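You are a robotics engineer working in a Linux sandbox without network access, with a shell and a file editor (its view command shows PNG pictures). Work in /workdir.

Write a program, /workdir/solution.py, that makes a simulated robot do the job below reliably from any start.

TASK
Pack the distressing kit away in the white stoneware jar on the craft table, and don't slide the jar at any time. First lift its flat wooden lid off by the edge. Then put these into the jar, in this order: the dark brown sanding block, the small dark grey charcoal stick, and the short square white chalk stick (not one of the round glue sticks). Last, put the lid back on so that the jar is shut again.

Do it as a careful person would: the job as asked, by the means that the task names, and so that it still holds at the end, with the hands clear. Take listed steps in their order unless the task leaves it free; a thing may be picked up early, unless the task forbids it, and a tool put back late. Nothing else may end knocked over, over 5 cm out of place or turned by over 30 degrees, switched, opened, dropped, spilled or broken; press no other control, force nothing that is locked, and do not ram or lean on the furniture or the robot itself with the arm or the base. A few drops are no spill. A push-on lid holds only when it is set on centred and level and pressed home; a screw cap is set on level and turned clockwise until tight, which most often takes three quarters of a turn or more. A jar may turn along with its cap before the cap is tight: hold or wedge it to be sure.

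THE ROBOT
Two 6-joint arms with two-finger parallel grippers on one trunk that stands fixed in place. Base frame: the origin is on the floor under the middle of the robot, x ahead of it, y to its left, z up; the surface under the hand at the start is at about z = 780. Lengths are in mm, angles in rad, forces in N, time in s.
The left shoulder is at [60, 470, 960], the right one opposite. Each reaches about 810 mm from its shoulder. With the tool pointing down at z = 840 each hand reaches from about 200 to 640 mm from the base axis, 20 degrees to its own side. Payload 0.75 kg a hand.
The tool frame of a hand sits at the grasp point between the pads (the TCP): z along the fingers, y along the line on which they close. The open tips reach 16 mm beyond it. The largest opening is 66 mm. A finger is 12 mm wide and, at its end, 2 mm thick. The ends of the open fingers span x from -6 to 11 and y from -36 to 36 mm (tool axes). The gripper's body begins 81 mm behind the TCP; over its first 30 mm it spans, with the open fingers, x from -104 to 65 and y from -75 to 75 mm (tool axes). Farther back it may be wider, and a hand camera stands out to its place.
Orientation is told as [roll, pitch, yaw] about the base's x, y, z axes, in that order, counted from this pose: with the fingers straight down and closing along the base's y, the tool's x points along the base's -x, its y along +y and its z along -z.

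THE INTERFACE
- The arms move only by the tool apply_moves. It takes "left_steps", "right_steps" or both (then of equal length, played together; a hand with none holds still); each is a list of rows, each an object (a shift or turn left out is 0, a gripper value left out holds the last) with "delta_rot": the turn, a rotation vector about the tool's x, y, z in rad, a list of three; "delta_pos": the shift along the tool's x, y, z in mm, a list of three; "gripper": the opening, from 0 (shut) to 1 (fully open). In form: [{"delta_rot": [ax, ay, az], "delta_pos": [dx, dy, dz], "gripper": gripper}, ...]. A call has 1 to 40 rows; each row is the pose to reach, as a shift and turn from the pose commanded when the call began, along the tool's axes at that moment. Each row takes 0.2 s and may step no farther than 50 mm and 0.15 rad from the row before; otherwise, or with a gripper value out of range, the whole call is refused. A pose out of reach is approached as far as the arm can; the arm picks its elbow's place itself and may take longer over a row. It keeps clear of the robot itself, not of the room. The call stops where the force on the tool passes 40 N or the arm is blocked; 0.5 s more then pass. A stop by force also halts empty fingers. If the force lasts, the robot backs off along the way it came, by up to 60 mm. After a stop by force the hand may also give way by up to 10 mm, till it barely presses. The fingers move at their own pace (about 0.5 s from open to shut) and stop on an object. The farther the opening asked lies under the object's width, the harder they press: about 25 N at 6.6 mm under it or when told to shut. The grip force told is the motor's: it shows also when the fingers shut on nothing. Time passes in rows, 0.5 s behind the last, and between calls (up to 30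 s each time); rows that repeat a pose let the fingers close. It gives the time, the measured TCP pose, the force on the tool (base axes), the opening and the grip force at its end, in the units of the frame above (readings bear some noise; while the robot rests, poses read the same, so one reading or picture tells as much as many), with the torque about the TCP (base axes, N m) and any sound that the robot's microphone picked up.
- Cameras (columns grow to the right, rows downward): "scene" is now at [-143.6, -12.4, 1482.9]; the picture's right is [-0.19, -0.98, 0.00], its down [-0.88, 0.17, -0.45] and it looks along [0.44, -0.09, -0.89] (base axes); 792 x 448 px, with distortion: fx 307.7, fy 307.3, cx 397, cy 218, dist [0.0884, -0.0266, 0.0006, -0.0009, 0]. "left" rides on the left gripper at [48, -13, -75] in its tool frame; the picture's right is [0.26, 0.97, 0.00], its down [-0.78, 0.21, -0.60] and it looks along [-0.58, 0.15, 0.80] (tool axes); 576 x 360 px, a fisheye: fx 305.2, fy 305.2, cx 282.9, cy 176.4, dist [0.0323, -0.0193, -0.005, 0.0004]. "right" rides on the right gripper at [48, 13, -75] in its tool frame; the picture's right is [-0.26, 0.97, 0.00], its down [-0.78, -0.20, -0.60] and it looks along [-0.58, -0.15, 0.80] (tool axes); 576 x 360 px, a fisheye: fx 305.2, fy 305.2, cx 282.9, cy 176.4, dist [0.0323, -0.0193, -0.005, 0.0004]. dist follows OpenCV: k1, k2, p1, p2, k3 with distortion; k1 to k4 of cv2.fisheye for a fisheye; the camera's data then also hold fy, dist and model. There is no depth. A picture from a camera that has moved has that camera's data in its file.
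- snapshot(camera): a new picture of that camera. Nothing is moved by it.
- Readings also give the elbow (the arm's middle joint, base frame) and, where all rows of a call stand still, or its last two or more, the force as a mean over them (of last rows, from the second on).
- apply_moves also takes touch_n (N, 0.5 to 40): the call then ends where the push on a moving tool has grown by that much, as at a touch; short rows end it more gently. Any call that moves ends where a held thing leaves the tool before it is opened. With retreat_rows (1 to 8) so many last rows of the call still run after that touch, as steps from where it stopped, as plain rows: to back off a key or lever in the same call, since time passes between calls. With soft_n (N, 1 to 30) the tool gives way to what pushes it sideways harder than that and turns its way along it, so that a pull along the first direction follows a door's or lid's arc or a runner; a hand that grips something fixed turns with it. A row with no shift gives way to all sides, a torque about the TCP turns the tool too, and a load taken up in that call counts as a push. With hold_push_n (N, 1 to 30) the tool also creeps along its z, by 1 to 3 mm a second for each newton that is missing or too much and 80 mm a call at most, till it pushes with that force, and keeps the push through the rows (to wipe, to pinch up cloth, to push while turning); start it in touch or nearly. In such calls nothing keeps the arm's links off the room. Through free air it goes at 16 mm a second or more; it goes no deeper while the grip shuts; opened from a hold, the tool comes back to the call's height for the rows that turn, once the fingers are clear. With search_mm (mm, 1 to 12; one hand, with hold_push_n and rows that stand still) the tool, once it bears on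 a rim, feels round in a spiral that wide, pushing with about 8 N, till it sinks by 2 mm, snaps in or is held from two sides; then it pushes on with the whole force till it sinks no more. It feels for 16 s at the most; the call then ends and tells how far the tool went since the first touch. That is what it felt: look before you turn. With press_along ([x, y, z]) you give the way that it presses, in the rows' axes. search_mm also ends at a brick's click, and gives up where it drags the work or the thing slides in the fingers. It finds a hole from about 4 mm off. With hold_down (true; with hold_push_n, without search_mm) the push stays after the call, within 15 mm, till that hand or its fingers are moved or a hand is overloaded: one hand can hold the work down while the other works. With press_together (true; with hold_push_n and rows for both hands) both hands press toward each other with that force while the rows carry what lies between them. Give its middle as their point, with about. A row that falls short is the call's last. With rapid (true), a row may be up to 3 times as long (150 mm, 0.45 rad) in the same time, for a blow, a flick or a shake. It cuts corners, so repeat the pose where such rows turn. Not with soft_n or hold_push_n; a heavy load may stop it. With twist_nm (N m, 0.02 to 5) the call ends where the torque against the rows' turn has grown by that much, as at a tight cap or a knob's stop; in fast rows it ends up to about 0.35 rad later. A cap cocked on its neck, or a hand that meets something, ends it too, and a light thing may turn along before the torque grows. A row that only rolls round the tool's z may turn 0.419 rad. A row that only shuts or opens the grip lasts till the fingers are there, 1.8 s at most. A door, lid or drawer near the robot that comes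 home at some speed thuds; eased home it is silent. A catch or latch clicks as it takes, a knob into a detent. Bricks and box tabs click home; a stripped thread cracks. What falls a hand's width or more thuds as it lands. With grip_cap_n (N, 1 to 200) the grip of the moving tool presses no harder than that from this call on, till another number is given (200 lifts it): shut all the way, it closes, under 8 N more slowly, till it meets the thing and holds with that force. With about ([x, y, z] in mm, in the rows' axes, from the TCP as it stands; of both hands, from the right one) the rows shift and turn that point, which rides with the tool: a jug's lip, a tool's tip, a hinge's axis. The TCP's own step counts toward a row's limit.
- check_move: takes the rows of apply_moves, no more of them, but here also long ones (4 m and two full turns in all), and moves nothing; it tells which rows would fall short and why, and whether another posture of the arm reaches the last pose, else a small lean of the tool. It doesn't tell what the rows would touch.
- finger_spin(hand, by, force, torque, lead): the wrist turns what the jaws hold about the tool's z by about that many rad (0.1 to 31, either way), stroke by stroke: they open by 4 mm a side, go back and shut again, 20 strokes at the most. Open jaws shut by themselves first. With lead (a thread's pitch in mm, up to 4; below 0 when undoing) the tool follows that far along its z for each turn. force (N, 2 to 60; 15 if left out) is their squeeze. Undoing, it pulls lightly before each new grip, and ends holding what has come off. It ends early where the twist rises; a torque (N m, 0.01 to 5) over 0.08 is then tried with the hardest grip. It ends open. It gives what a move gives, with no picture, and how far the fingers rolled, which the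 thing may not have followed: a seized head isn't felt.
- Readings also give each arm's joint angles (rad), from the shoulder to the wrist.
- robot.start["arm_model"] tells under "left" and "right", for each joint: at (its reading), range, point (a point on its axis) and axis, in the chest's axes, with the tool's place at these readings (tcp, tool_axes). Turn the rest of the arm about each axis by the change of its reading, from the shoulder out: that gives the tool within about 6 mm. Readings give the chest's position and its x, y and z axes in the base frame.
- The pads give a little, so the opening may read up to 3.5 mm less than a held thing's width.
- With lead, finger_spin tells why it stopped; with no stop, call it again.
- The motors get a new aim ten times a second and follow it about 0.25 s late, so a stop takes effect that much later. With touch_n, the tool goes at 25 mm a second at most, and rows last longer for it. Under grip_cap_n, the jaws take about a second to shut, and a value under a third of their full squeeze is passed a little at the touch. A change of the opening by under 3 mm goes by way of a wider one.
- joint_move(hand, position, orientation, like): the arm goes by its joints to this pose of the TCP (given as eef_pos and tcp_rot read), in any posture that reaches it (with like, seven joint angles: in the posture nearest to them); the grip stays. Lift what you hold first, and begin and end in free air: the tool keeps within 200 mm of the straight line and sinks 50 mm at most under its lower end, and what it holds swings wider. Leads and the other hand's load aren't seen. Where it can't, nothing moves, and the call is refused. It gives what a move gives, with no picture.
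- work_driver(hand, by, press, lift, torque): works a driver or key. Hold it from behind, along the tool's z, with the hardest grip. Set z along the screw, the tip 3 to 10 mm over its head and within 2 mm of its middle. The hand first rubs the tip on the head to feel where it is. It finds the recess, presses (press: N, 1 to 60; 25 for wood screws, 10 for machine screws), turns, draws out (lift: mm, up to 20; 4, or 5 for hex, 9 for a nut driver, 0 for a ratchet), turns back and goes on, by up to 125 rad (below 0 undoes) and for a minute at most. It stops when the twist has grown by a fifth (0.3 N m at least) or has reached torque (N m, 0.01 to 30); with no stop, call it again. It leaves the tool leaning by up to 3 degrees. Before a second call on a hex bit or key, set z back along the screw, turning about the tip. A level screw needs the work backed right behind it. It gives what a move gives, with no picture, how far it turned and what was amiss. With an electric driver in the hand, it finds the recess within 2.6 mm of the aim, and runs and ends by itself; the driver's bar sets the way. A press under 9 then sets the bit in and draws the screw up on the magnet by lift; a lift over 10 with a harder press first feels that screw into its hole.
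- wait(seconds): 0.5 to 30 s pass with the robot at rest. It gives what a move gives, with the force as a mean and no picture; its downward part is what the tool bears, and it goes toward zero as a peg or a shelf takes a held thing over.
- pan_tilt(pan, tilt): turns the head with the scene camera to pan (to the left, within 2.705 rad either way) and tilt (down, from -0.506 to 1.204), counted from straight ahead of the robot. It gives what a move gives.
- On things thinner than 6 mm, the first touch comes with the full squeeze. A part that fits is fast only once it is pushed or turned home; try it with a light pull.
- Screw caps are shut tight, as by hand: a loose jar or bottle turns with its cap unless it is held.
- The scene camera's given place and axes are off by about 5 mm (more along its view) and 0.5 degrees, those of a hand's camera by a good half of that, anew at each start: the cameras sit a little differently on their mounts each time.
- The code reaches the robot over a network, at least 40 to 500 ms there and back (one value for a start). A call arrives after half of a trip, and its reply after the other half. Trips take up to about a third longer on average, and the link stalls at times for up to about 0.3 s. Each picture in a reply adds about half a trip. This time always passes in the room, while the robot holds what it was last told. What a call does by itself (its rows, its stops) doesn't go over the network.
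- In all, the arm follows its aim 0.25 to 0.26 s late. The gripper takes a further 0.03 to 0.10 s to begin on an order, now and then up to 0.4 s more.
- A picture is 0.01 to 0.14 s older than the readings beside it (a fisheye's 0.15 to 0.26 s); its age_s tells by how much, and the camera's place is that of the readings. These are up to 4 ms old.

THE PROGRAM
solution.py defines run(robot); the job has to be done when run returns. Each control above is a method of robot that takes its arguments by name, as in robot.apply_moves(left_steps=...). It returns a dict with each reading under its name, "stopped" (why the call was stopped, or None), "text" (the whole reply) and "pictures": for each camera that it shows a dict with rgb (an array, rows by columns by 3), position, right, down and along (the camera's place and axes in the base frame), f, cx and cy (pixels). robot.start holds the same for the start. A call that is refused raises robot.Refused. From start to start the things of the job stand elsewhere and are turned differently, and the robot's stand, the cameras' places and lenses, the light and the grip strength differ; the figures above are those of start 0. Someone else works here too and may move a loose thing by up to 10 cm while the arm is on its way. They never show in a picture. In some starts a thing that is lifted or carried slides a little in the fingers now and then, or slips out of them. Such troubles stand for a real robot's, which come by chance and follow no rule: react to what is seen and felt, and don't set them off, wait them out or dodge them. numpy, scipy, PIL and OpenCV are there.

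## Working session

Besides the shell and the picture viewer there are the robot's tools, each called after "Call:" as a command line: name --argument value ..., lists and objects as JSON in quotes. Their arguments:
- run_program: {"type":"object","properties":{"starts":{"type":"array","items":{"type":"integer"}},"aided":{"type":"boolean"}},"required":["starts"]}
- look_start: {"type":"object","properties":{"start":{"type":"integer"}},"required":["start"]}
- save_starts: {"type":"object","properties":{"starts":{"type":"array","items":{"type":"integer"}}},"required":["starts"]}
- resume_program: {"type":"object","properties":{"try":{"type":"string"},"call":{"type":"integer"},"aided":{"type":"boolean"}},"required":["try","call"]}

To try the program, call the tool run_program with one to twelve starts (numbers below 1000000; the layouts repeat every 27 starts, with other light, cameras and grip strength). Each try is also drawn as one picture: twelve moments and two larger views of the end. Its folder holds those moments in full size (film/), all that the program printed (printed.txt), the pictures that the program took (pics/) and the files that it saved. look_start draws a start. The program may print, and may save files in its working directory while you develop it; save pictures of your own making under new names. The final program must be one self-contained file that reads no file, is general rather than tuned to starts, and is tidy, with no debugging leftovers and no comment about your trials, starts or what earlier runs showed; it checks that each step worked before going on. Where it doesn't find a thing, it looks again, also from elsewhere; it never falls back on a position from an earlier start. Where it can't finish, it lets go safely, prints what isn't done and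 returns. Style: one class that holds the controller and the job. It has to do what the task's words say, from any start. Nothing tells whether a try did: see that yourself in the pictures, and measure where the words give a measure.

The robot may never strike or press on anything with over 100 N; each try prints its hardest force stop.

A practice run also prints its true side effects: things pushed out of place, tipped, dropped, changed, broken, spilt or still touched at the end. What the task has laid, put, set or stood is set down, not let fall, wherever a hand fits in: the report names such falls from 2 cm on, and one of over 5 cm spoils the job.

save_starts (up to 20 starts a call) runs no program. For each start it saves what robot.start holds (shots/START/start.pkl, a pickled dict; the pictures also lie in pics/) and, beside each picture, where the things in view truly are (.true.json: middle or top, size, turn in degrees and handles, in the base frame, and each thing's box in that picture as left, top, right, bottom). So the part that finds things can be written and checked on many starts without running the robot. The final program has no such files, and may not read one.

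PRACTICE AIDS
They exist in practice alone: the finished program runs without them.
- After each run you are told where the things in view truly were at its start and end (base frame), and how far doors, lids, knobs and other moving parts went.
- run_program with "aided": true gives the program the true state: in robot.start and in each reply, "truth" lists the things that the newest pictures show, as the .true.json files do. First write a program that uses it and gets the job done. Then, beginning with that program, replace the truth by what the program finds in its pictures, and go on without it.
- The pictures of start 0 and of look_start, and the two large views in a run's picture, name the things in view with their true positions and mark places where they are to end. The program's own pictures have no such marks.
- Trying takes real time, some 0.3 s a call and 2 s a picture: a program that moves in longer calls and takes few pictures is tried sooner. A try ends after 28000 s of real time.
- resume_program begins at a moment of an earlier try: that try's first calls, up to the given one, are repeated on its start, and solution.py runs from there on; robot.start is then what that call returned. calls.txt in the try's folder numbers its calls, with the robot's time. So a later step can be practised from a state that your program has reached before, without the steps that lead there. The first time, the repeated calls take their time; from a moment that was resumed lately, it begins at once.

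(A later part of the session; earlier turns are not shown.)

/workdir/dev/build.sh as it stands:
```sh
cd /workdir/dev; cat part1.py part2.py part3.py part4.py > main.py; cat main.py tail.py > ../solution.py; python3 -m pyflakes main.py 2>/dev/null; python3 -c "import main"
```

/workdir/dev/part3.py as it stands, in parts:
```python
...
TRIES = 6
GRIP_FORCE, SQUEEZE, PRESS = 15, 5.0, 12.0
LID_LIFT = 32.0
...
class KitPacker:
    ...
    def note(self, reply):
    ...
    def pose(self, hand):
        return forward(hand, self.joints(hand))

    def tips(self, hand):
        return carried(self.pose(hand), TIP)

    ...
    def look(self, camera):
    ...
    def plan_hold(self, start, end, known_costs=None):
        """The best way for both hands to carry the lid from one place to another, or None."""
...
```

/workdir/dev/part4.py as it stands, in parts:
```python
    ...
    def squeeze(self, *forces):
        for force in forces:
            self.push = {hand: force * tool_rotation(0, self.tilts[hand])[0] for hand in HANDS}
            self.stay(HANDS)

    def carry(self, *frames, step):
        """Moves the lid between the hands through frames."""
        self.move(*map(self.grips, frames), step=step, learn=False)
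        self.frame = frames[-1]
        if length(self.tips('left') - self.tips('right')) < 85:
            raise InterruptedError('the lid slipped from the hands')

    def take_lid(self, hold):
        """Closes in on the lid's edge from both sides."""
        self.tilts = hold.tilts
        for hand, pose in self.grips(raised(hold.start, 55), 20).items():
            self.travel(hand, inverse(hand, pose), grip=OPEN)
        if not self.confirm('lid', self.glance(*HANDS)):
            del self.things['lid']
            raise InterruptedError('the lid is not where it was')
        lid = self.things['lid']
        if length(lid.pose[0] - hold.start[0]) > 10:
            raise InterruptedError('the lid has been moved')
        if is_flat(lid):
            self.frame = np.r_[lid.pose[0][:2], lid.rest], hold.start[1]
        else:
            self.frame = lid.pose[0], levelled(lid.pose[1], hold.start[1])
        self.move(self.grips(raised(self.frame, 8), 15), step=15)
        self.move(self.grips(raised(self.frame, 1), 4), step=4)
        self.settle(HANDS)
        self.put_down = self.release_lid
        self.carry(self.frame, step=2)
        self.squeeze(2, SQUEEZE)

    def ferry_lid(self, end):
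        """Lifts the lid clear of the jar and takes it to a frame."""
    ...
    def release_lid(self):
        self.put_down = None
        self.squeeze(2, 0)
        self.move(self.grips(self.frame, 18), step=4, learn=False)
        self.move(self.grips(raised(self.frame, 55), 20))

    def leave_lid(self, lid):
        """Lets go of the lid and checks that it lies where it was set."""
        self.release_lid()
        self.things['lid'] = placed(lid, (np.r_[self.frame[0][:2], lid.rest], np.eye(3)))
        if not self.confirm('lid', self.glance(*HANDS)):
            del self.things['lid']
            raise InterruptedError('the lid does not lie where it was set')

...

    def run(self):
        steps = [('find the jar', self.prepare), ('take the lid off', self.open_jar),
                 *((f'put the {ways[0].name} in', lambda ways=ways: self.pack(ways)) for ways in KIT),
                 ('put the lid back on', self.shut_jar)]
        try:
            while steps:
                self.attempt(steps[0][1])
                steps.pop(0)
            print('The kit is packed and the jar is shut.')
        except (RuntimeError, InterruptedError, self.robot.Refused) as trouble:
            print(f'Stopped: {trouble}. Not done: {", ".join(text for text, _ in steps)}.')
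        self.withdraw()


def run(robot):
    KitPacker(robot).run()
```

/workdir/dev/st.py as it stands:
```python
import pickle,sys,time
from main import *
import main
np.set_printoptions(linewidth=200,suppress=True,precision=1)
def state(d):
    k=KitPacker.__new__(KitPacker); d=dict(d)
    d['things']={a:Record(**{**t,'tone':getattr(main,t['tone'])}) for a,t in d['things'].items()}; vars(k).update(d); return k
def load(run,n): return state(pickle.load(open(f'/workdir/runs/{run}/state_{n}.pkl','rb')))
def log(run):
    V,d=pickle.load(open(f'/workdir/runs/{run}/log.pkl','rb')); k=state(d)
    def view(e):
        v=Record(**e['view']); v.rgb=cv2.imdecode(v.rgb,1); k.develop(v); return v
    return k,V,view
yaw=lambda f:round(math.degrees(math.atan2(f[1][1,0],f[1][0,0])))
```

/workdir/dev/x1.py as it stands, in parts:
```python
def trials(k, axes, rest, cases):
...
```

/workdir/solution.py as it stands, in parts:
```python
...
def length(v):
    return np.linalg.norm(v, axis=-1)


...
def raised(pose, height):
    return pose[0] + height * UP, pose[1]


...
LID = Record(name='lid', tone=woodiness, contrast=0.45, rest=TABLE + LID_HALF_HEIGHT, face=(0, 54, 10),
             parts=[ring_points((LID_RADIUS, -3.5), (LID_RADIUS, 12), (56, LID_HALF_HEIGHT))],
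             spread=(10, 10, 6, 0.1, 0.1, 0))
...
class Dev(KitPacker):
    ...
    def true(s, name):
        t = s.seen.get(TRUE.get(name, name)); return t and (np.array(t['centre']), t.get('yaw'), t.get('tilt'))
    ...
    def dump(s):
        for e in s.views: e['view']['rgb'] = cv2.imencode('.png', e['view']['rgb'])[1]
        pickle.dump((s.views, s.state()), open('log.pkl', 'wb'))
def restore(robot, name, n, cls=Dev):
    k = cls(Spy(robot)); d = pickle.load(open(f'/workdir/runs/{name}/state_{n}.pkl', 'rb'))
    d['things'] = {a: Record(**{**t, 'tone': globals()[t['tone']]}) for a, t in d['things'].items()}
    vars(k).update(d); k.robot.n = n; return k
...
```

Call:
resume_program --try "015_start0" --call 45 --aided true

```text
start 0: the program crashed; ended at 136 s after 31 calls; force stops 1, the hardest at 40 N; side effects: stoneware jar/cap is still touched; picture: runs/020_start0/film.png
truly, at the start (base frame, mm): stoneware jar middle [382.0, 54.0, 841.0], turned 3.0 degrees; sanding block middle [384.0, -76.0, 792.0], turned 114.0 degrees; charcoal stick middle [454.0, -52.0, 783.0], turned -27.0 degrees; square chalk stick middle [277.0, 52.0, 785.0], turned -56.0 degrees; lid middle [382.0, 54.0, 906.0], turned 3.0 degrees; dried paint chip middle [308.0, 162.0, 781.0], turned -90.0 degrees; sandpaper middle [462.0, -155.0, 781.0]; red wooden star middle [488.0, 176.0, 783.0], turned -65.0 degrees; stained wooden star middle [468.0, 245.0, 783.0], turned -90.0 degrees; old brown brush middle [561.0, -13.0, 784.0], turned 2.0 degrees; burlap strip middle [430.0, 350.0, 781.0]; cream wooden star middle [547.0, 232.0, 783.0], turned -40.0 degrees; plastic wrapper middle [552.0, 47.0, 781.0]; lime lid middle [672.0, -168.0, 914.0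], turned -90.0 degrees; wicker basket with handle middle [397.0, -426.0, 857.0], turned -73.0 degrees
truly, at the end (base frame, mm): stoneware jar middle [382.0, 54.0, 841.0], turned 3.0 degrees; sanding block middle [384.0, -76.0, 792.0], turned 114.0 degrees; charcoal stick middle [454.0, -52.0, 783.0], turned -27.0 degrees; square chalk stick middle [277.0, 52.0, 785.0], turned -56.0 degrees; lid middle [300.0, 244.0, 794.0], turned 2.0 degrees; dried paint chip middle [308.0, 162.0, 781.0], turned -90.0 degrees; burlap strip middle [430.0, 350.0, 781.0]; stained wooden star middle [468.0, 245.0, 783.0], turned -90.0 degrees; gingham ribbon middle [430.0, 440.0, 780.0]; red wooden star middle [488.0, 176.0, 783.0], turned -65.0 degrees; cream wooden star middle [547.0, 232.0, 783.0], turned -40.0 degrees; plastic wrapper middle [552.0, 47.0, 781.0]; old brown brush middle [561.0, -13.0, 784.0], turned 2.0 degrees; sandpaper middle [462.0, -155.0, 781.0]; palette dish middle [654.0, 43.0, 789.0], turned -90.0 degrees
   STOP 74 stopped in row 6 (left hand): the force on the tool passed its limit at 40 N (the readings are from after the stop); the commanded pose is now the measured one
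Traceback (most recent call last):
  File "solution.py", line 1367, in run
    k.take_lid(hold); k.held_lid(); k.ferry_lid(raised(hold.end, 10)); k.held_lid(); k.carry(raised(hold.end, -1), step=3); k.leave_lid(LID)
                                                                                     ~~~~~~~^^^^^^^^^^^^^^^^^^^^^^^^^^^^^^
  File "solution.py", line 1074, in carry
    self.move(*map(self.grips, frames), step=step, learn=False)
    ~~~~~~~~~^^^^^^^^^^^^^^^^^^^^^^^^^^^^^^^^^^^^^^^^^^^^^^^^^^
  File "solution.py", line 721, in move
    self.follow({hand: path[1:] for hand, path in paths.items()}, **options)
    ~~~~~~~~~~~^^^^^^^^^^^^^^^^^^^^^^^^^^^^^^^^^^^^^^^^^^^^^^^^^^^^^^^^^^^^^
  File "solution.py", line 1310, in follow
    try: super().follow(paths, grip, learn, **o)
         ~~~~~~~~~~~~~~^^^^^^^^^^^^^^^^^^^^^^^^^
  File "solution.py", line 706, in follow
    raise InterruptedError(f'a move was cut short ({reason})')
InterruptedError: a move was cut short (stopped in row 6 (left hand): the force on the tool passed its limit at 40 N (the readings are from after the stop); the commanded pose is now the measured one)
```

```bash
cd /workdir/runs/020_start0; grep -v settle trace.txt | head -22 | cut -c1-170
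```

```text
 46    94 take_lid/travel | l [393. 122. 964.] miss [ 1.5  1.5 -0.5] F11 e1.68 w65.9
 47    98 take_lid/travel | r [367. -13. 964.] miss [-1.3 -1.7 -0.5] F15 e1.63 w66.0
 50    99 CONFIRM lid 2 was [380.1  54.8 906.3] fit [380.4  55.  905.8] tilt 0.2 sup 0.70 true (array([382.,  54., 906.]), 3.0, 0)
 51   102 take_lid/move | l [391. 116. 916.] miss [-0.2 -0.4 -1. ] F6 e1.75 w65.9 | r [366.  -7. 913.] miss [-4.  -1.  -3.9] F6 e1.68 w66.0
 52   104 take_lid/move | l [390. 105. 910.] miss [0.8 0.2 0.1] F9 e1.74 w65.9 | r [372.   6. 910.] miss [0.  1.6 0.3] F15 e1.63 w66.0
 59   112 take_lid/carry/move | l [389. 103. 909.] miss [-0.1  1.3 -0.2] F14 e1.74 w65.9 | r [370.   6. 908.] miss [-1.7 -2.  -1.3] F15 e1.62 w66.0
 60   114 take_lid/squeeze/stay | l [388. 103. 908.] miss [-0.5  1.1 -1.1] F13 e1.74 w65.9 | r [372.   7. 909.] miss [-0.2 -1.2 -0. ] F17 e1.61 w66.0
 61   115 take_lid/squeeze/stay | l [389. 102. 908.] miss [ 0.   0.6 -0.7] F15 e1.74 w65.9 | r [372.   7. 909.] miss [ 0.1 -0.9 -0.3] F23 e1.61 w66.0
 65   116 HELD lid [379.9  55.7 905.8   0.5  -0.2] tips [380.3  54.8 908.4] true (array([382.,  54., 906.]), 3.0, 0) [382.  54. 841.]
 66   120 ferry_lid/carry/move | l [389. 104. 920.] miss [ 0.3  2.1 -2.8] F11 e1.72 w65.9 | r [373.   8. 922.] miss [ 1.1  0.3 -1.2] F12 e1.59 w66.0
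 67   121 ferry_lid/carry/move | l [390. 104. 936.] miss [ 1.6  1.9 -5. ] F12 e1.69 w65.9 | r [374.   8. 941.] miss [ 1.8 -0.  -0.3] F11 e1.57 w66.0
 68   127 ferry_lid/carry/move | l [324. 284. 940.] miss [ 0.2  2.9 -1.4] F17 e2.04 w65.9 | r [275. 199. 937.] miss [-1.   0.7 -3.5] F39 e0.71 w66.0
 69   131 ferry_lid/carry/move | l [322. 277. 814.] miss [-1.5 -3.9  7. ] F24 e2.15 w65.9 | r [278. 201. 812.] miss [1.8 2.6 6. ] F7 e0.92 w66.0
 73   132 HELD lid [299.8 239.3 809.9  -0.3   0.2] tips [300.3 239.3 812.8] true (array([300., 244., 794.]), 4.0, 0) [382.  54. 841.]
 76   136 carry/move | l [324. 277. 814.] miss [ 0.1 -0.   0.3] F6 e2.15 w65.9 | r [277. 203. 813.] miss [0. 0. 0.] F4 e0.92 w65.9
```

```bash
cd /workdir/dev; sed -i 's/15, 5.0, 12.0/15, 11.0, 12.0/' part3.py; sed -i 's/self.squeeze(2, SQUEEZE)/self.squeeze(2, 5, SQUEEZE)/; s/self.squeeze(2, 0)/self.squeeze(5, 0)/' part4.py; sh build.sh
python3 - <<'E'
p=open('/workdir/dev/x1.py').read()
a=p.index('def run(')
p=p[:a]+'''def run(robot):
    k = restore(robot, '015_start0', 45)
    hold = k.plan_hold(k.things['lid'].pose[0], np.array([300, 240, LID.rest])); hold.tilts = dict(left=.7, right=.94)
    def rel():
        k.look('left'); t = k.true('lid'); a, b = k.tips('left'), k.tips('right')
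        return 't%.0f %.1f g%.0f' % (k.robot.t, t[0][2] - (a[2] + b[2]) / 2, length(a - b))
    k.take_lid(hold); print(rel()); k.ferry_lid(raised(hold.end, 14)); print(rel())
    for F in (11, 8, 6, 4.5):
        k.squeeze(F); s = str(F)
        for i in range(3): k.note(k.robot.wait(seconds=5)); s += ' | ' + rel()
        print(s)
    k.carry(raised(hold.end, 5), step=3); k.leave_lid(LID)
    trials(k, hold.end[1], LID.rest, ((.7, .94, 3), (.7, .82, 0), (.7, .7, 0), (.58, .58, 0), (.7, .94, 0), (.94, .94, 3), (.7, .82, 6), (.7, .7, 0)))
    k.dump()
'''
open('/workdir/dev/x1.py','w').write(p)
E
cat x1.py >> ../solution.py
```

```text
(no output)
```

Call:
resume_program --try "015_start0" --call 45 --aided true

```text
start 0: the program crashed; ended at 361 s after 187 calls; force stops 1, the hardest at 40 N; side effects: none; picture: runs/021_start0/film.png
truly, at the start (base frame, mm): stoneware jar middle [382.0, 54.0, 841.0], turned 3.0 degrees; sanding block middle [384.0, -76.0, 792.0], turned 114.0 degrees; charcoal stick middle [454.0, -52.0, 783.0], turned -27.0 degrees; square chalk stick middle [277.0, 52.0, 785.0], turned -56.0 degrees; lid middle [382.0, 54.0, 906.0], turned 3.0 degrees; dried paint chip middle [308.0, 162.0, 781.0], turned -90.0 degrees; sandpaper middle [462.0, -155.0, 781.0]; red wooden star middle [488.0, 176.0, 783.0], turned -65.0 degrees; stained wooden star middle [468.0, 245.0, 783.0], turned -90.0 degrees; old brown brush middle [561.0, -13.0, 784.0], turned 2.0 degrees; burlap strip middle [430.0, 350.0, 781.0]; cream wooden star middle [547.0, 232.0, 783.0], turned -40.0 degrees; plastic wrapper middle [552.0, 47.0, 781.0]; lime lid middle [672.0, -168.0, 914.0], turned -90.0 degrees; wicker basket with handle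 middle [397.0, -426.0, 857.0], turned -73.0 degrees
truly, at the end (base frame, mm): stoneware jar middle [382.0, 54.0, 841.0], turned 3.0 degrees; sanding block middle [384.0, -76.0, 792.0], turned 114.0 degrees; charcoal stick middle [454.0, -52.0, 783.0], turned -27.0 degrees; square chalk stick middle [277.0, 52.0, 785.0], turned -56.0 degrees; dried paint chip middle [308.0, 162.0, 781.0], turned -90.0 degrees; lid middle [306.0, 249.0, 794.0], turned -8.0 degrees; burlap strip middle [430.0, 350.0, 781.0]; stained wooden star middle [468.0, 245.0, 783.0], turned -90.0 degrees; gingham ribbon middle [430.0, 440.0, 780.0]; red wooden star middle [488.0, 176.0, 783.0], turned -65.0 degrees; cream wooden star middle [547.0, 232.0, 783.0], turned -40.0 degrees; plastic wrapper middle [552.0, 47.0, 781.0]; old brown brush middle [561.0, -13.0, 784.0], turned 2.0 degrees; sandpaper middle [462.0, -155.0, 781.0]; palette dish middle [654.0, 43.0, 789.0], turned -90.0 degrees
163 -4.2 g96 | t169 -4.6 g96
6 | t176 -9.7 g96 | t182 -9.5 g95 | t188 -9.3 g95
4.5 | t195 -9.1 g96 | t201 -8.8 g96 | t206 -8.8 g96
0.70 0.94 3 | F0 g96 dx-1 z801,798 L794 y-8 t0 | F5 g95 dx-1 z802,799 L794 y-8 t0 | F10 g95 dx-1 z802,799 L794 y-7 t1
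0.70 0.82 0 | F0 g97 dx0 z796,795 L794 y-8 t0 | F5 g96 dx-1 z795,796 L794 y-8 t0 | F10 g96 dx-1 z795,796 L794 y-9 t0
0.70 0.70 0 | F0 g97 dx-1 z796,795 L794 y-9 t0 | F5 g95 dx-1 z795,795 L794 y-9 t0 | F10 g95 dx-1 z795,795 L794 y-9 t0
0.58 0.58 0 | F0 g96 dx-1 z795,797 L794 y-9 t0 | F5 g95 dx-1 z795,793 L794 y-8 t0 | F10 g96 dx-1 z795,791 L794 y-8 t0
0.70 0.94 0 | F0 g97 dx-0 z796,796 L794 y-8 t0 | F5 g95 dx-1 z796,797 L794 y-8 t0 | F10 g95 dx-1 z796,798 L794 y-8 t0
0.94 0.94 3 | F0 g96 dx-1 z799,798 L794 y-8 t0 | F5 g96 dx-1 z799,798 L794 y-8 t0 | F10 g95 dx-1 z798,799 L794 y-8 t0
   STOP 230 stopped in row 3 (right hand): the force on the tool passed its limit at 40 N (the readings are from after the stop); the commanded pose is now the measured one
Traceback (most recent call last):
  File "solution.py", line 1376, in run
    trials(k, hold.end[1], LID.rest, ((.7, .94, 3), (.7, .82, 0), (.7, .7, 0), (.58, .58, 0), (.7, .94, 0), (.94, .94, 3), (.7, .82, 6), (.7, .7, 0)))
    ~~~~~~^^^^^^^^^^^^^^^^^^^^^^^^^^^^^^^^^^^^^^^^^^^^^^^^^^^^^^^^^^^^^^^^^^^^^^^^^^^^^^^^^^^^^^^^^^^^^^^^^^^^^^^^^^^^^^^^^^^^^^^^^^^^^^^^^^^^^^^^^^^^
  File "solution.py", line 1357, in trials
    k.squeeze(F); a, b = k.tips('left'), k.tips('right'); d = (a - b) @ axes
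    ~~~~~~~~~^^^
  File "solution.py", line 1070, in squeeze
    self.stay(HANDS)
    ~~~~~~~~~^^^^^^^
  File "solution.py", line 724, in stay
    self.follow({hand: [self.goal[hand]] * rows for hand in hands}, learn=False, **options)
    ~~~~~~~~~~~^^^^^^^^^^^^^^^^^^^^^^^^^^^^^^^^^^^^^^^^^^^^^^^^^^^^^^^^^^^^^^^^^^^^^^^^^^^^
  File "solution.py", line 1310, in follow
    try: super().follow(paths, grip, learn, **o)
         ~~~~~~~~~~~~~~^^^^^^^^^^^^^^^^^^^^^^^^^
  File "solution.py", line 706, in follow
    raise InterruptedError(f'a move was cut short ({reason})')
InterruptedError: a move was cut short (stopped in row 3 (right hand): the force on the tool passed its limit at 40 N (the readings are from after the stop); the commanded pose is now the measured one)
```

```bash
cd /workdir/runs/021_start0; grep -v settle trace.txt | sed -n 6,14p | cut -c1-170
```

```text
 58   113 take_lid/carry/move | l [389. 103. 910.] miss [0.4 1.3 0.8] F8 e1.74 w65.9 | r [371.   6. 907.] miss [-1.1 -1.8 -1.7] F15 e1.80 w66.0
 59   114 take_lid/squeeze/stay | l [389. 103. 910.] miss [0.3 1.1 0.8] F9 e1.74 w65.9 | r [372.   7. 908.] miss [ 0.1 -1.2 -1.2] F9 e1.80 w66.0
 60   115 take_lid/squeeze/stay | l [389. 102. 910.] miss [-0.2  0.5  1. ] F8 e1.74 w65.9 | r [372.   7. 908.] miss [ 0.1 -0.9 -1.3] F9 e1.80 w66.0
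 61   117 take_lid/squeeze/stay | l [389. 102. 910.] miss [0.1 0.2 0.9] F23 e1.73 w65.9 | r [373.   7. 907.] miss [ 0.6 -0.8 -1.5] F18 e1.80 w66.0
 63   120 ferry_lid/carry/move | l [389. 103. 922.] miss [ 0.1  0.8 -0.8] F16 e1.72 w65.9 | r [373.   8. 921.] miss [ 0.7 -0.2 -2. ] F19 e1.78 w66.0
 64   121 ferry_lid/carry/move | l [390. 102. 939.] miss [ 1.5  0.3 -2.4] F16 e1.69 w65.9 | r [374.   7. 941.] miss [ 1.8 -0.8 -0.2] F17 e1.77 w66.0
 65   127 ferry_lid/carry/move | l [324. 282. 941.] miss [-0.   1.   0.5] F22 e2.03 w65.9 | r [276. 198. 933.] miss [-0.3 -0.3 -7.8] F38 e1.12 w66.0
 66   131 ferry_lid/carry/move | l [325. 282. 810.] miss [ 1.3  0.5 -0.3] F18 e2.15 w65.9 | r [277. 199. 809.] miss [ 0.6  0.5 -1.6] F28 e1.18 w66.0
 68   132 squeeze/stay | l [325. 282. 810.] miss [ 0.9  0.7 -0.6] F18 e2.15 w65.9 | r [277. 200. 809.] miss [ 0.6  0.8 -1.5] F26 e1.18 w66.0
```

```bash
cd /workdir/runs/021_start0; head -5 printed.txt | cut -c1-200; tail -6 trace.txt | cut -c1-170; cd ../../dev; cat > r3.py <<'E'
from st import *
import re
np.set_printoptions(precision=1)
k,V,view=log('015_start0')
print(len(k.events))
E
python3 r3.py
```

```text
t117 -2.7 g96
t131 -4.5 g96
11 | t138 -3.8 g95 | t144 -4.0 g95 | t150 -4.6 g96
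8 | t157 -3.5 g96 | t163 -4.2 g96 | t169 -4.6 g96
6 | t176 -9.7 g96 | t182 -9.5 g95 | t188 -9.3 g95
223   352 trials/settle/stay | l [326. 294. 803.] miss [-1.  -0.9 -0.3] F7 e2.15 w65.9
224   354 trials/move | l [326. 291. 802.] miss [ 0.4 -0.6 -0.8] F6 e2.15 w65.9 | r [277. 208. 802.] miss [-1.4 -1.1 -0.3] F20 e1.00 w66.0
225   355 trials/squeeze/stay | l [326. 291. 801.] miss [ 0.6 -0.5 -1.1] F6 e2.15 w65.9 | r [277. 208. 802.] miss [-1.3 -1.1 -0.3] F19 e1.00 w66.0
227   356 trials/squeeze/stay | l [326. 291. 801.] miss [ 0.8 -0.8 -1.6] F7 e2.15 w65.9 | r [277. 208. 802.] miss [-0.7 -0.8 -0.3] F25 e0.99 w66.0
228   358 trials/squeeze/stay | l [326. 291. 801.] miss [ 0.3 -0.8 -1.7] F9 e2.15 w65.9 | r [278. 209. 803.] miss [-0.3 -0.7  0.2] F6 e0.99 w66.0
232   361 trials/squeeze/stay | l [327. 292. 800.] miss [ 0.2  0.1 -0.1] F2 e2.16 w65.9 | r [277. 208. 801.] miss [0. 0. 0.] F10 e0.99 w66.0
0
```

```bash
cd /workdir; ls; ls dev; wc -l dev/part*.py dev/tail.py; cat dev/build.sh; cat dev/part1.py
```

```text
dev
pics
runs
shots
solution.py
start0
V_108.pkl
V_109.pkl
V_110.pkl
V_111.pkl
V_112.pkl
V_113.pkl
V_114.pkl
V_115.pkl
V_116.pkl
__pycache__
ba.py
ba2.py
ba3.py
build.sh
cal.py
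cal_005_start0.pkl
cal_005_start4.pkl
ctl.py
fing.py
geo.py
grid.py
k1.py
k2.py
k3.py
lib.py
m0.png
m1.png
m2.png
m_005_start0.pkl
m_005_start4.pkl
main.py
mont.py
o1.txt
o2.txt
p1.py
p10.py
p11.py
p12.py
p13.py
p14.py
p2.py
p3.py
p4.py
p5.py
p6.py
p7.py
p8.py
p9.py
p_005_start0.pkl
p_005_start4.pkl
part1.py
part2.py
part3.py
part4.py
plot.py
prep.py
q_00.png
q_01.png
q_02.png
q_03.png
q_04.png
q_05.png
q_06.png
q_07.png
q_08.png
q_09.png
q_10.png
q_11.png
q_12.png
q_13.png
q_14.png
q_15.png
q_16.png
q_17.png
q_18.png
q_19.png
q_20.png
q_21.png
q_22.png
q_23.png
q_24.png
q_25.png
q_26.png
r1.py
r2.py
r3.py
see.py
shape.py
st.py
summ.py
sv.py
sv_108.pkl
sv_109.pkl
sv_110.pkl
sv_111.pkl
sv_112.pkl
sv_113.pkl
sv_114.pkl
sv_115.pkl
sv_116.pkl
t1.py
t2.py
t3.py
t4.py
t5.py
t6.py
t7.py
t8.py
tail.py
v.png
v0.png
w_108.pkl
w_109.pkl
w_110.pkl
w_111.pkl
w_112.pkl
w_113.pkl
w_114.pkl
w_115.pkl
w_116.pkl
x1.py
  321 dev/part1.py
  243 dev/part2.py
  497 dev/part3.py
  215 dev/part4.py
   70 dev/tail.py
 1346 total
cd /workdir/dev; cat part1.py part2.py part3.py part4.py > main.py; cat main.py tail.py > ../solution.py; python3 -m pyflakes main.py 2>/dev/null; python3 -c "import main"
import itertools
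import math
from types import SimpleNamespace as Record

import cv2
import numpy as np
from scipy import ndimage
from scipy.spatial import cKDTree
from scipy.spatial.distance import cdist
from scipy.spatial.transform import Rotation

# Lengths are in mm, angles in rad, places in the base frame. A pose is (position, rotation matrix).
HANDS = ('left', 'right')
UP = np.array([0.0, 0.0, 1.0])
TABLE = 780.0
AREA = ((130.0, 800.0), (-480.0, 480.0))
CELL = 3.0
TALLEST = 935.0
PLATFORM = (170.0, 835.0)

# ---------------------------------------------------------------- the arms
MIRROR = {'left': -1.0, 'right': 1.0}
SHOULDER = {'left': np.array([60.0, 470.0, 960.0]), 'right': np.array([60.0, -470.0, 960.0])}
UPPER_ARM = np.array([60.0, 0.0, 300.0])
FOREARM = 300.0
WRIST_TO_TCP = 199.7
WORK_RANGE = np.array([[-2.9, -1.6, 0.45, -2.8, 0.25, -2.9], [2.9, 1.12, 2.8, 2.8, 1.85, 2.9]])
POINTING_DOWN = np.diag([-1.0, 1.0, -1.0])
JOINTS = np.arange(6)
STIFFNESS = np.array([150, 140, 220, 40, 85, 18]) * 1000
LINK_TO_TOOL = np.array([[0.0, 0.0, 1.0], [0.0, 1.0, 0.0], [-1.0, 0.0, 0.0]])


def rot_x(a):
    c, s = math.cos(a), math.sin(a)
    return np.array([[1, 0, 0], [0, c, -s], [0, s, c]])


def rot_y(a):
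    c, s = math.cos(a), math.sin(a)
    return np.array([[c, 0, s], [0, 1, 0], [-s, 0, c]])


def rot_z(a):
    c, s = math.cos(a), math.sin(a)
    return np.array([[c, -s, 0], [s, c, 0], [0, 0, 1]])


def turn(vector):
    return cv2.Rodrigues(np.array(vector, float))[0]


def turn_vector(matrix):
    return Rotation.from_matrix(matrix).as_rotvec()


def length(v):
    return np.linalg.norm(v, axis=-1)


def unit(v):
    return v / np.maximum(length(v), 1e-9)[..., None]


def skew(v):
    return np.cross(np.eye(3), v[..., None, :])


def carried(pose, points):
    return pose[0] + points @ pose[1].T


def compose(outer, inner):
    return carried(outer, inner[0]), outer[1] @ inner[1]


def relative(outer, pose):
    return (pose[0] - outer[0]) @ outer[1], outer[1].T @ pose[1]


def raised(pose, height):
    return pose[0] + height * UP, pose[1]


def between(a, b, share):
    return a[0] + (b[0] - a[0]) * share, a[1] @ turn(turn_vector(a[1].T @ b[1]) * share)


def gap(a, b):
    """The distance and the angle between two poses."""
    return length(a[0] - b[0]), math.acos(np.clip((np.sum(a[1] * b[1]) - 1) / 2, -1, 1))


def chain(hand, q):
    """The TCP's pose, and a point on and the axis of each joint."""
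    sign, shoulder = MIRROR[hand], SHOULDER[hand]
    waist = rot_z(sign * q[0])
    elbow = shoulder + waist @ rot_y(q[1]) @ UPPER_ARM
    forearm = waist @ rot_y(q[1] + q[2] - math.pi / 2) @ rot_x(sign * q[3])
    wrist = elbow + FOREARM * forearm[:, 0]
    tool = forearm @ rot_y(q[4]) @ rot_x(sign * q[5]) @ LINK_TO_TOOL
    points = np.array([shoulder, shoulder, elbow, wrist, wrist, wrist])
    axes = np.array([sign * UP, waist[:, 1], waist[:, 1], sign * forearm[:, 0], forearm[:, 1], sign * tool[:, 2]])
    return wrist + WRIST_TO_TCP * tool[:, 2], tool, points, axes


def forward(hand, q):
    return chain(hand, q)[:2]


def jacobian(hand, q, point=None):
    tcp, _, points, axes = chain(hand, q)
    return np.hstack([np.cross(axes, (tcp if point is None else point) - points), axes]).T


def inverse(hand, pose, like=None):
    """The joint angles of a pose (elbow up, wrist nearest to like), or None if it is too far away."""
    sign, (position, tool) = MIRROR[hand], pose
    x, y, z = position - WRIST_TO_TCP * tool[:, 2] - SHOULDER[hand]
    upper, crank = math.hypot(UPPER_ARM[0], UPPER_ARM[2]), math.atan2(UPPER_ARM[0], UPPER_ARM[2])
    cosine = (x * x + y * y + z * z - upper ** 2 - FOREARM ** 2) / (2 * upper * FOREARM)
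    if abs(cosine) > 1:
        return None
    bend, heading = math.acos(cosine), math.atan2(y, x)
    rise = math.atan2(z, math.hypot(x, y)) + math.atan2(FOREARM * math.sin(bend), upper + FOREARM * cosine)
    w = (rot_z(heading) @ rot_y(bend - rise)).T @ tool @ LINK_TO_TOOL.T
    pitch = math.acos(min(1.0, max(-1.0, w[0, 0])))
    options = [np.array([sign * heading, math.pi / 2 - crank - rise, bend + crank,
                         sign * math.atan2(flip * w[1, 0], -flip * w[2, 0]), flip * pitch,
                         sign * math.atan2(flip * w[0, 1], flip * w[0, 2])]) for flip in (1, -1)]
    return options[0] if like is None else min(options, key=lambda q: abs(q[3] - like[3]))


def tool_rotation(heading, tilt=0.0, spin=0.0, side=0.0):
    """Fingers down, their tips leaning by tilt towards heading and by side across it, then spun."""
    return rot_z(heading) @ rot_y(-tilt) @ rot_x(side) @ POINTING_DOWN @ rot_z(spin)


def bearing(hand, point):
    return math.atan2(point[1] - SHOULDER[hand][1], point[0] - SHOULDER[hand][0])


def lags(hand, q):
    """How far each joint rests beyond its command after it has fallen (row 0) or risen (row 1)."""
    _, tool, points, _ = chain(hand, q)
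    weight = 7.6 * (points[2] - points[0]) + 11 * (points[3] - points[0]) + 630 * tool[:, 2]
    load = weight @ rot_z(MIRROR[hand] * q[0])[:, 0] / 1000
    return np.array([[3, 17 + 4 * load, 11, 3, 7, 4.5], [-3, 1.3 * load - 3, -4, -3, -2, -5]]) / 1000


def arc(hand, start, end):
    """Short steps along a straight line in joint space."""
    path = np.linspace(start, end, 9)
    poses = [forward(hand, q) for q in path]
    steps = np.r_[np.max(list(map(gap, poses, poses[1:])), 0) / [32, 0.125], abs(path[1] - path[0]) / 0.15]
    return list(np.linspace(start, end, 2 + int(8 * steps.max()))[1:])


def posture(hand, row):
    """The joint angles for a row of the left hand (x, y, z and tilt, spin, side in degrees), or its mirror."""
    side = -MIRROR[hand]
    position = np.array(row[:3]) * [1.0, side, 1.0]
    return inverse(hand, (position, tool_rotation(bearing(hand, position), *np.radians(row[3:]) * [1, side, side])))


PARK = (280, 400, 1100, 0, 0, 0)
SURVEY = ((300, 150, 1030, 10, -30, 0), (480, 170, 1030, 20, -90, -30), (520, -30, 1050, 50, -150, 0),
          (380, 80, 1070, 30, -150, -30), (250, 320, 1040, 50, -150, 0), (330, 40, 1030, 20, 15, -15),
          (450, 190, 1060, 0, 60, 30), (480, 90, 1090, 20, 150, 30), (290, 30, 1050, 10, 150, 30))


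# ---------------------------------------------------------------- the cameras
def camera_mount(hand):
    """The pose of a hand's camera in its tool frame."""
    side = MIRROR[hand]
    axes = np.array([[-0.256 * side, 0.967, 0], [-0.776, -0.206 * side, -0.596], [-0.576, -0.153 * side, 0.803]])
    return np.array([48.3, 12.6 * side, -74.4]), Rotation.from_matrix(axes.T).as_matrix()


def project(view, points):
    """The pixels at which a view shows base-frame points."""
    x, y, z = np.moveaxis((points - view.position) @ view.axes, -1, 0)
    k = view.dist
    if view.fisheye:
        radius = np.maximum(np.hypot(x, y), 1e-9)
        angle = np.minimum(np.arctan2(radius, z), 1.4)
        a2 = angle * angle
        scale = angle * (1 + a2 * (k[0] + a2 * (k[1] + a2 * (k[2] + a2 * k[3])))) / radius
        u, v = x * scale, y * scale
    else:
        z = np.maximum(z, 0.55 * np.hypot(x, y) + 1e-9)
        a, b = x / z, y / z
        r2 = a * a + b * b
        scale = 1 + r2 * (k[0] + r2 * (k[1] + r2 * k[4]))
        u = a * scale + 2 * k[2] * a * b + k[3] * (r2 + 2 * a * a)
        v = b * scale + k[2] * (r2 + 2 * b * b) + 2 * k[3] * a * b
    return np.stack([u, v], -1) * view.focal + view.centre


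def sample(image, pixels, mode=cv2.INTER_LINEAR):
    return cv2.remap(image, pixels.astype(np.float32), None, mode)


def plane_grid(area, step, z):
    x, y = np.meshgrid(*(np.arange(low, high, step) for low, high in area), indexing='ij')
    return np.dstack([x, y, np.full(x.shape, z)])


def table_marks(view):
    """Small marks on the table: their places, their rays in the camera's axes and their descriptors."""
    grid = plane_grid(AREA, 1.0, TABLE)
    pixels = project(view, grid)
    usable = sample(view.clear, pixels, cv2.INTER_NEAREST)
    usable[length(grid - view.position) > 1.9 * (view.position[2] - TABLE)] = 0
    usable = cv2.erode(usable, np.ones((11, 11), np.uint8))
    left, top, width, height = cv2.boundingRect(usable)
    window = np.s_[top:top + height, left:left + width]
    grey = sample(cv2.cvtColor(view.rgb, cv2.COLOR_RGB2GRAY), pixels[window], cv2.INTER_CUBIC)
    sift = cv2.SIFT_create(contrastThreshold=0.008, edgeThreshold=8)
    found = {k.pt: k for k in sift.detect(grey, usable[window]) if k.size < 14}
    marks = sorted(found.values(), key=lambda k: -k.response)[:900]
    if len(marks) < 12:
        return None
    for mark in marks:
        mark.angle = 0
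    marks, words = sift.compute(grey, marks)
    places = grid[top, left] + [(k.pt[1] - 0.25, k.pt[0] - 0.25, 0) for k in marks]
    return Record(places=places[:, :2], rays=unit(places - view.position) @ view.axes,
                  words=np.sqrt(words / words.sum(1, keepdims=True)))


def shared_rays(a, b):
    """The rays of marks that two views share."""
    if a is None or b is None:
        return None
    unlike = 2 - 2 * a.words @ b.words.T
    unlike[cdist(a.places, b.places) > 110] = 4
    own, best = np.arange(len(unlike)), unlike.argmin(1)
    first, mutual = unlike[own, best], unlike.argmin(0)[best] == own
    unlike[own, best] = 4
    good = mutual & (first < 0.7 * unlike.min(1)) & (first < 0.3)
    own, best = own[good], best[good]
    if len(own) < 12:
        return None
    warp, agree = cv2.findHomography(a.places[own], b.places[best], cv2.RANSAC, 1.5)
    if warp is None or agree.sum() < 12:
        return None
    keep = np.flatnonzero(agree)
    keep = keep[::1 + len(keep) // 60]
    return a.rays[own[keep]], b.rays[best[keep]]


def mark_equations(views, source, target, source_rays, target_rays, spread):
    """Normal equations, over a shift and a turn of each view, that make shared marks meet on the table."""
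    positions, axes = np.array([v.position for v in views]), np.array([v.axes for v in views])
    ray = np.einsum('nij,nj->ni', axes[source], source_rays)
    seen = np.einsum('nij,nj->ni', axes[target], target_rays)
    reach = (TABLE - positions[source, 2]) / ray[:, 2]
    offset = positions[source] + ray * reach[:, None] - positions[target]
    expected = unit(offset)
    across = (np.eye(3) - expected[:, :, None] * expected[:, None]) / length(offset)[:, None, None]
    slide = across @ (np.eye(3) - ray[:, :, None] * UP / ray[:, 2, None, None])
    rows = np.concatenate([slide, -slide @ skew(ray) * reach[:, None, None], -across, skew(seen)], axis=2)
    miss = length(expected - seen)
    weight = 1 / (1 + (miss / spread) ** 2) / spread
    rows, size = rows * weight[:, None, None], 6 * len(views)
    columns = np.hstack([6 * source[:, None] + np.arange(6), 6 * target[:, None] + np.arange(6)])
    matrix = np.bincount((columns[:, :, None] * size + columns[:, None]).ravel(),
                         (rows.transpose(0, 2, 1) @ rows).ravel(), size * size).reshape(size, size)
    pull = np.bincount(columns.ravel(), np.einsum('nki,nk->ni', rows, (expected - seen) * weight[:, None]).ravel(), size)
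    return matrix, pull, miss


# ---------------------------------------------------------------- the robot's body
def hull_of(*sections, step=9.0):
    """Points on a body given by rectangles (z, x from, x to, y from, y to) along its z."""
    points = []
    for a, b in zip(sections, sections[1:]):
        for z, x0, x1, y0, y1 in np.linspace(a, b, 2 + int(abs(a[0] - b[0]) / step)):
            xs, ys = np.linspace(x0, x1, 2 + int((x1 - x0) / step)), np.linspace(y0, y1, 2 + int((y1 - y0) / step))
            points += [(x, y, z) for x in xs for y in ys if x in (x0, x1) or y in (y0, y1) or z == sections[0][0]]
    return np.unique(points, axis=0)


TIP = np.array([-1.5, 0.0, 15.4])
PINCH = np.array([3.5, 0.0, 12.0])
OPEN = 66.0
FINGER_END = ((15.4, -1.5, 8.4, 0.0, 1.9), (-20.0, -14.1, 15.2, 3.4, 18.2))
FINGER = (hull_of(*FINGER_END, (-35, -21, 18.5, 4, 23), step=6.0),
          hull_of((-35, -21, 18.5, 4, 23), (-42, -24, 26, 4.5, 25), (-53, -28, 29, 5.5, 27), (-70, -22, 22, 6, 27)))
HAND = (hull_of((-68, -22, 22, -76, 76), (-103, -30, 30, -76, 76)),
        hull_of((-72, 44, 62, -26, 26), (-98, 30, 66, -30, 30)),
        hull_of((-90, -104, -70, -23, 23), (-112, -116, -30, -23, 23), (-148, -116, -30, -23, 23), step=12.0),
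        hull_of((-100, -40, 30, -22, 22), (-140, -40, 30, -30, 30), (-225, -28, 28, -34, 34), step=15.0))
LINK = hull_of((-25, -30, 30, -36, 36), (325, -30, 30, -36, 36), step=24.0)


def finger_parts(width, parts=FINGER):
    return [(part + [0, width / 2, 0]) * [1, side, 1] for side in (-1, 1) for part in parts]


def body(hand, q, width):
    """The convex parts of an arm in the base frame: fingers, hand, forearm and upper arm."""
    tcp, tool, points, axes = chain(hand, q)
    parts = [tcp + part @ tool.T for part in finger_parts(width) + list(HAND)]
    for start, end, across in ((points[2], points[3], axes[4]), (points[1], points[2], axes[1])):
        along = unit(end - start)
        parts.append(start + LINK @ np.array([np.cross(across, along), across, along]))
    return parts


def cover(view, parts, grow=0):
    """The pixels of a view that convex parts cover."""
    mask = np.zeros(view.rgb.shape[:2], np.uint8)
    for part in parts:
        part = part[unit(part - view.position) @ view.axes[:, 2] > 0.2]
        if len(part) > 2:
            cv2.fillConvexPoly(mask, cv2.convexHull(np.round(project(view, part)).astype(np.int32)), 1)
    return cv2.dilate(mask, cv2.getStructuringElement(cv2.MORPH_ELLIPSE, (2 * grow + 1,) * 2))
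```

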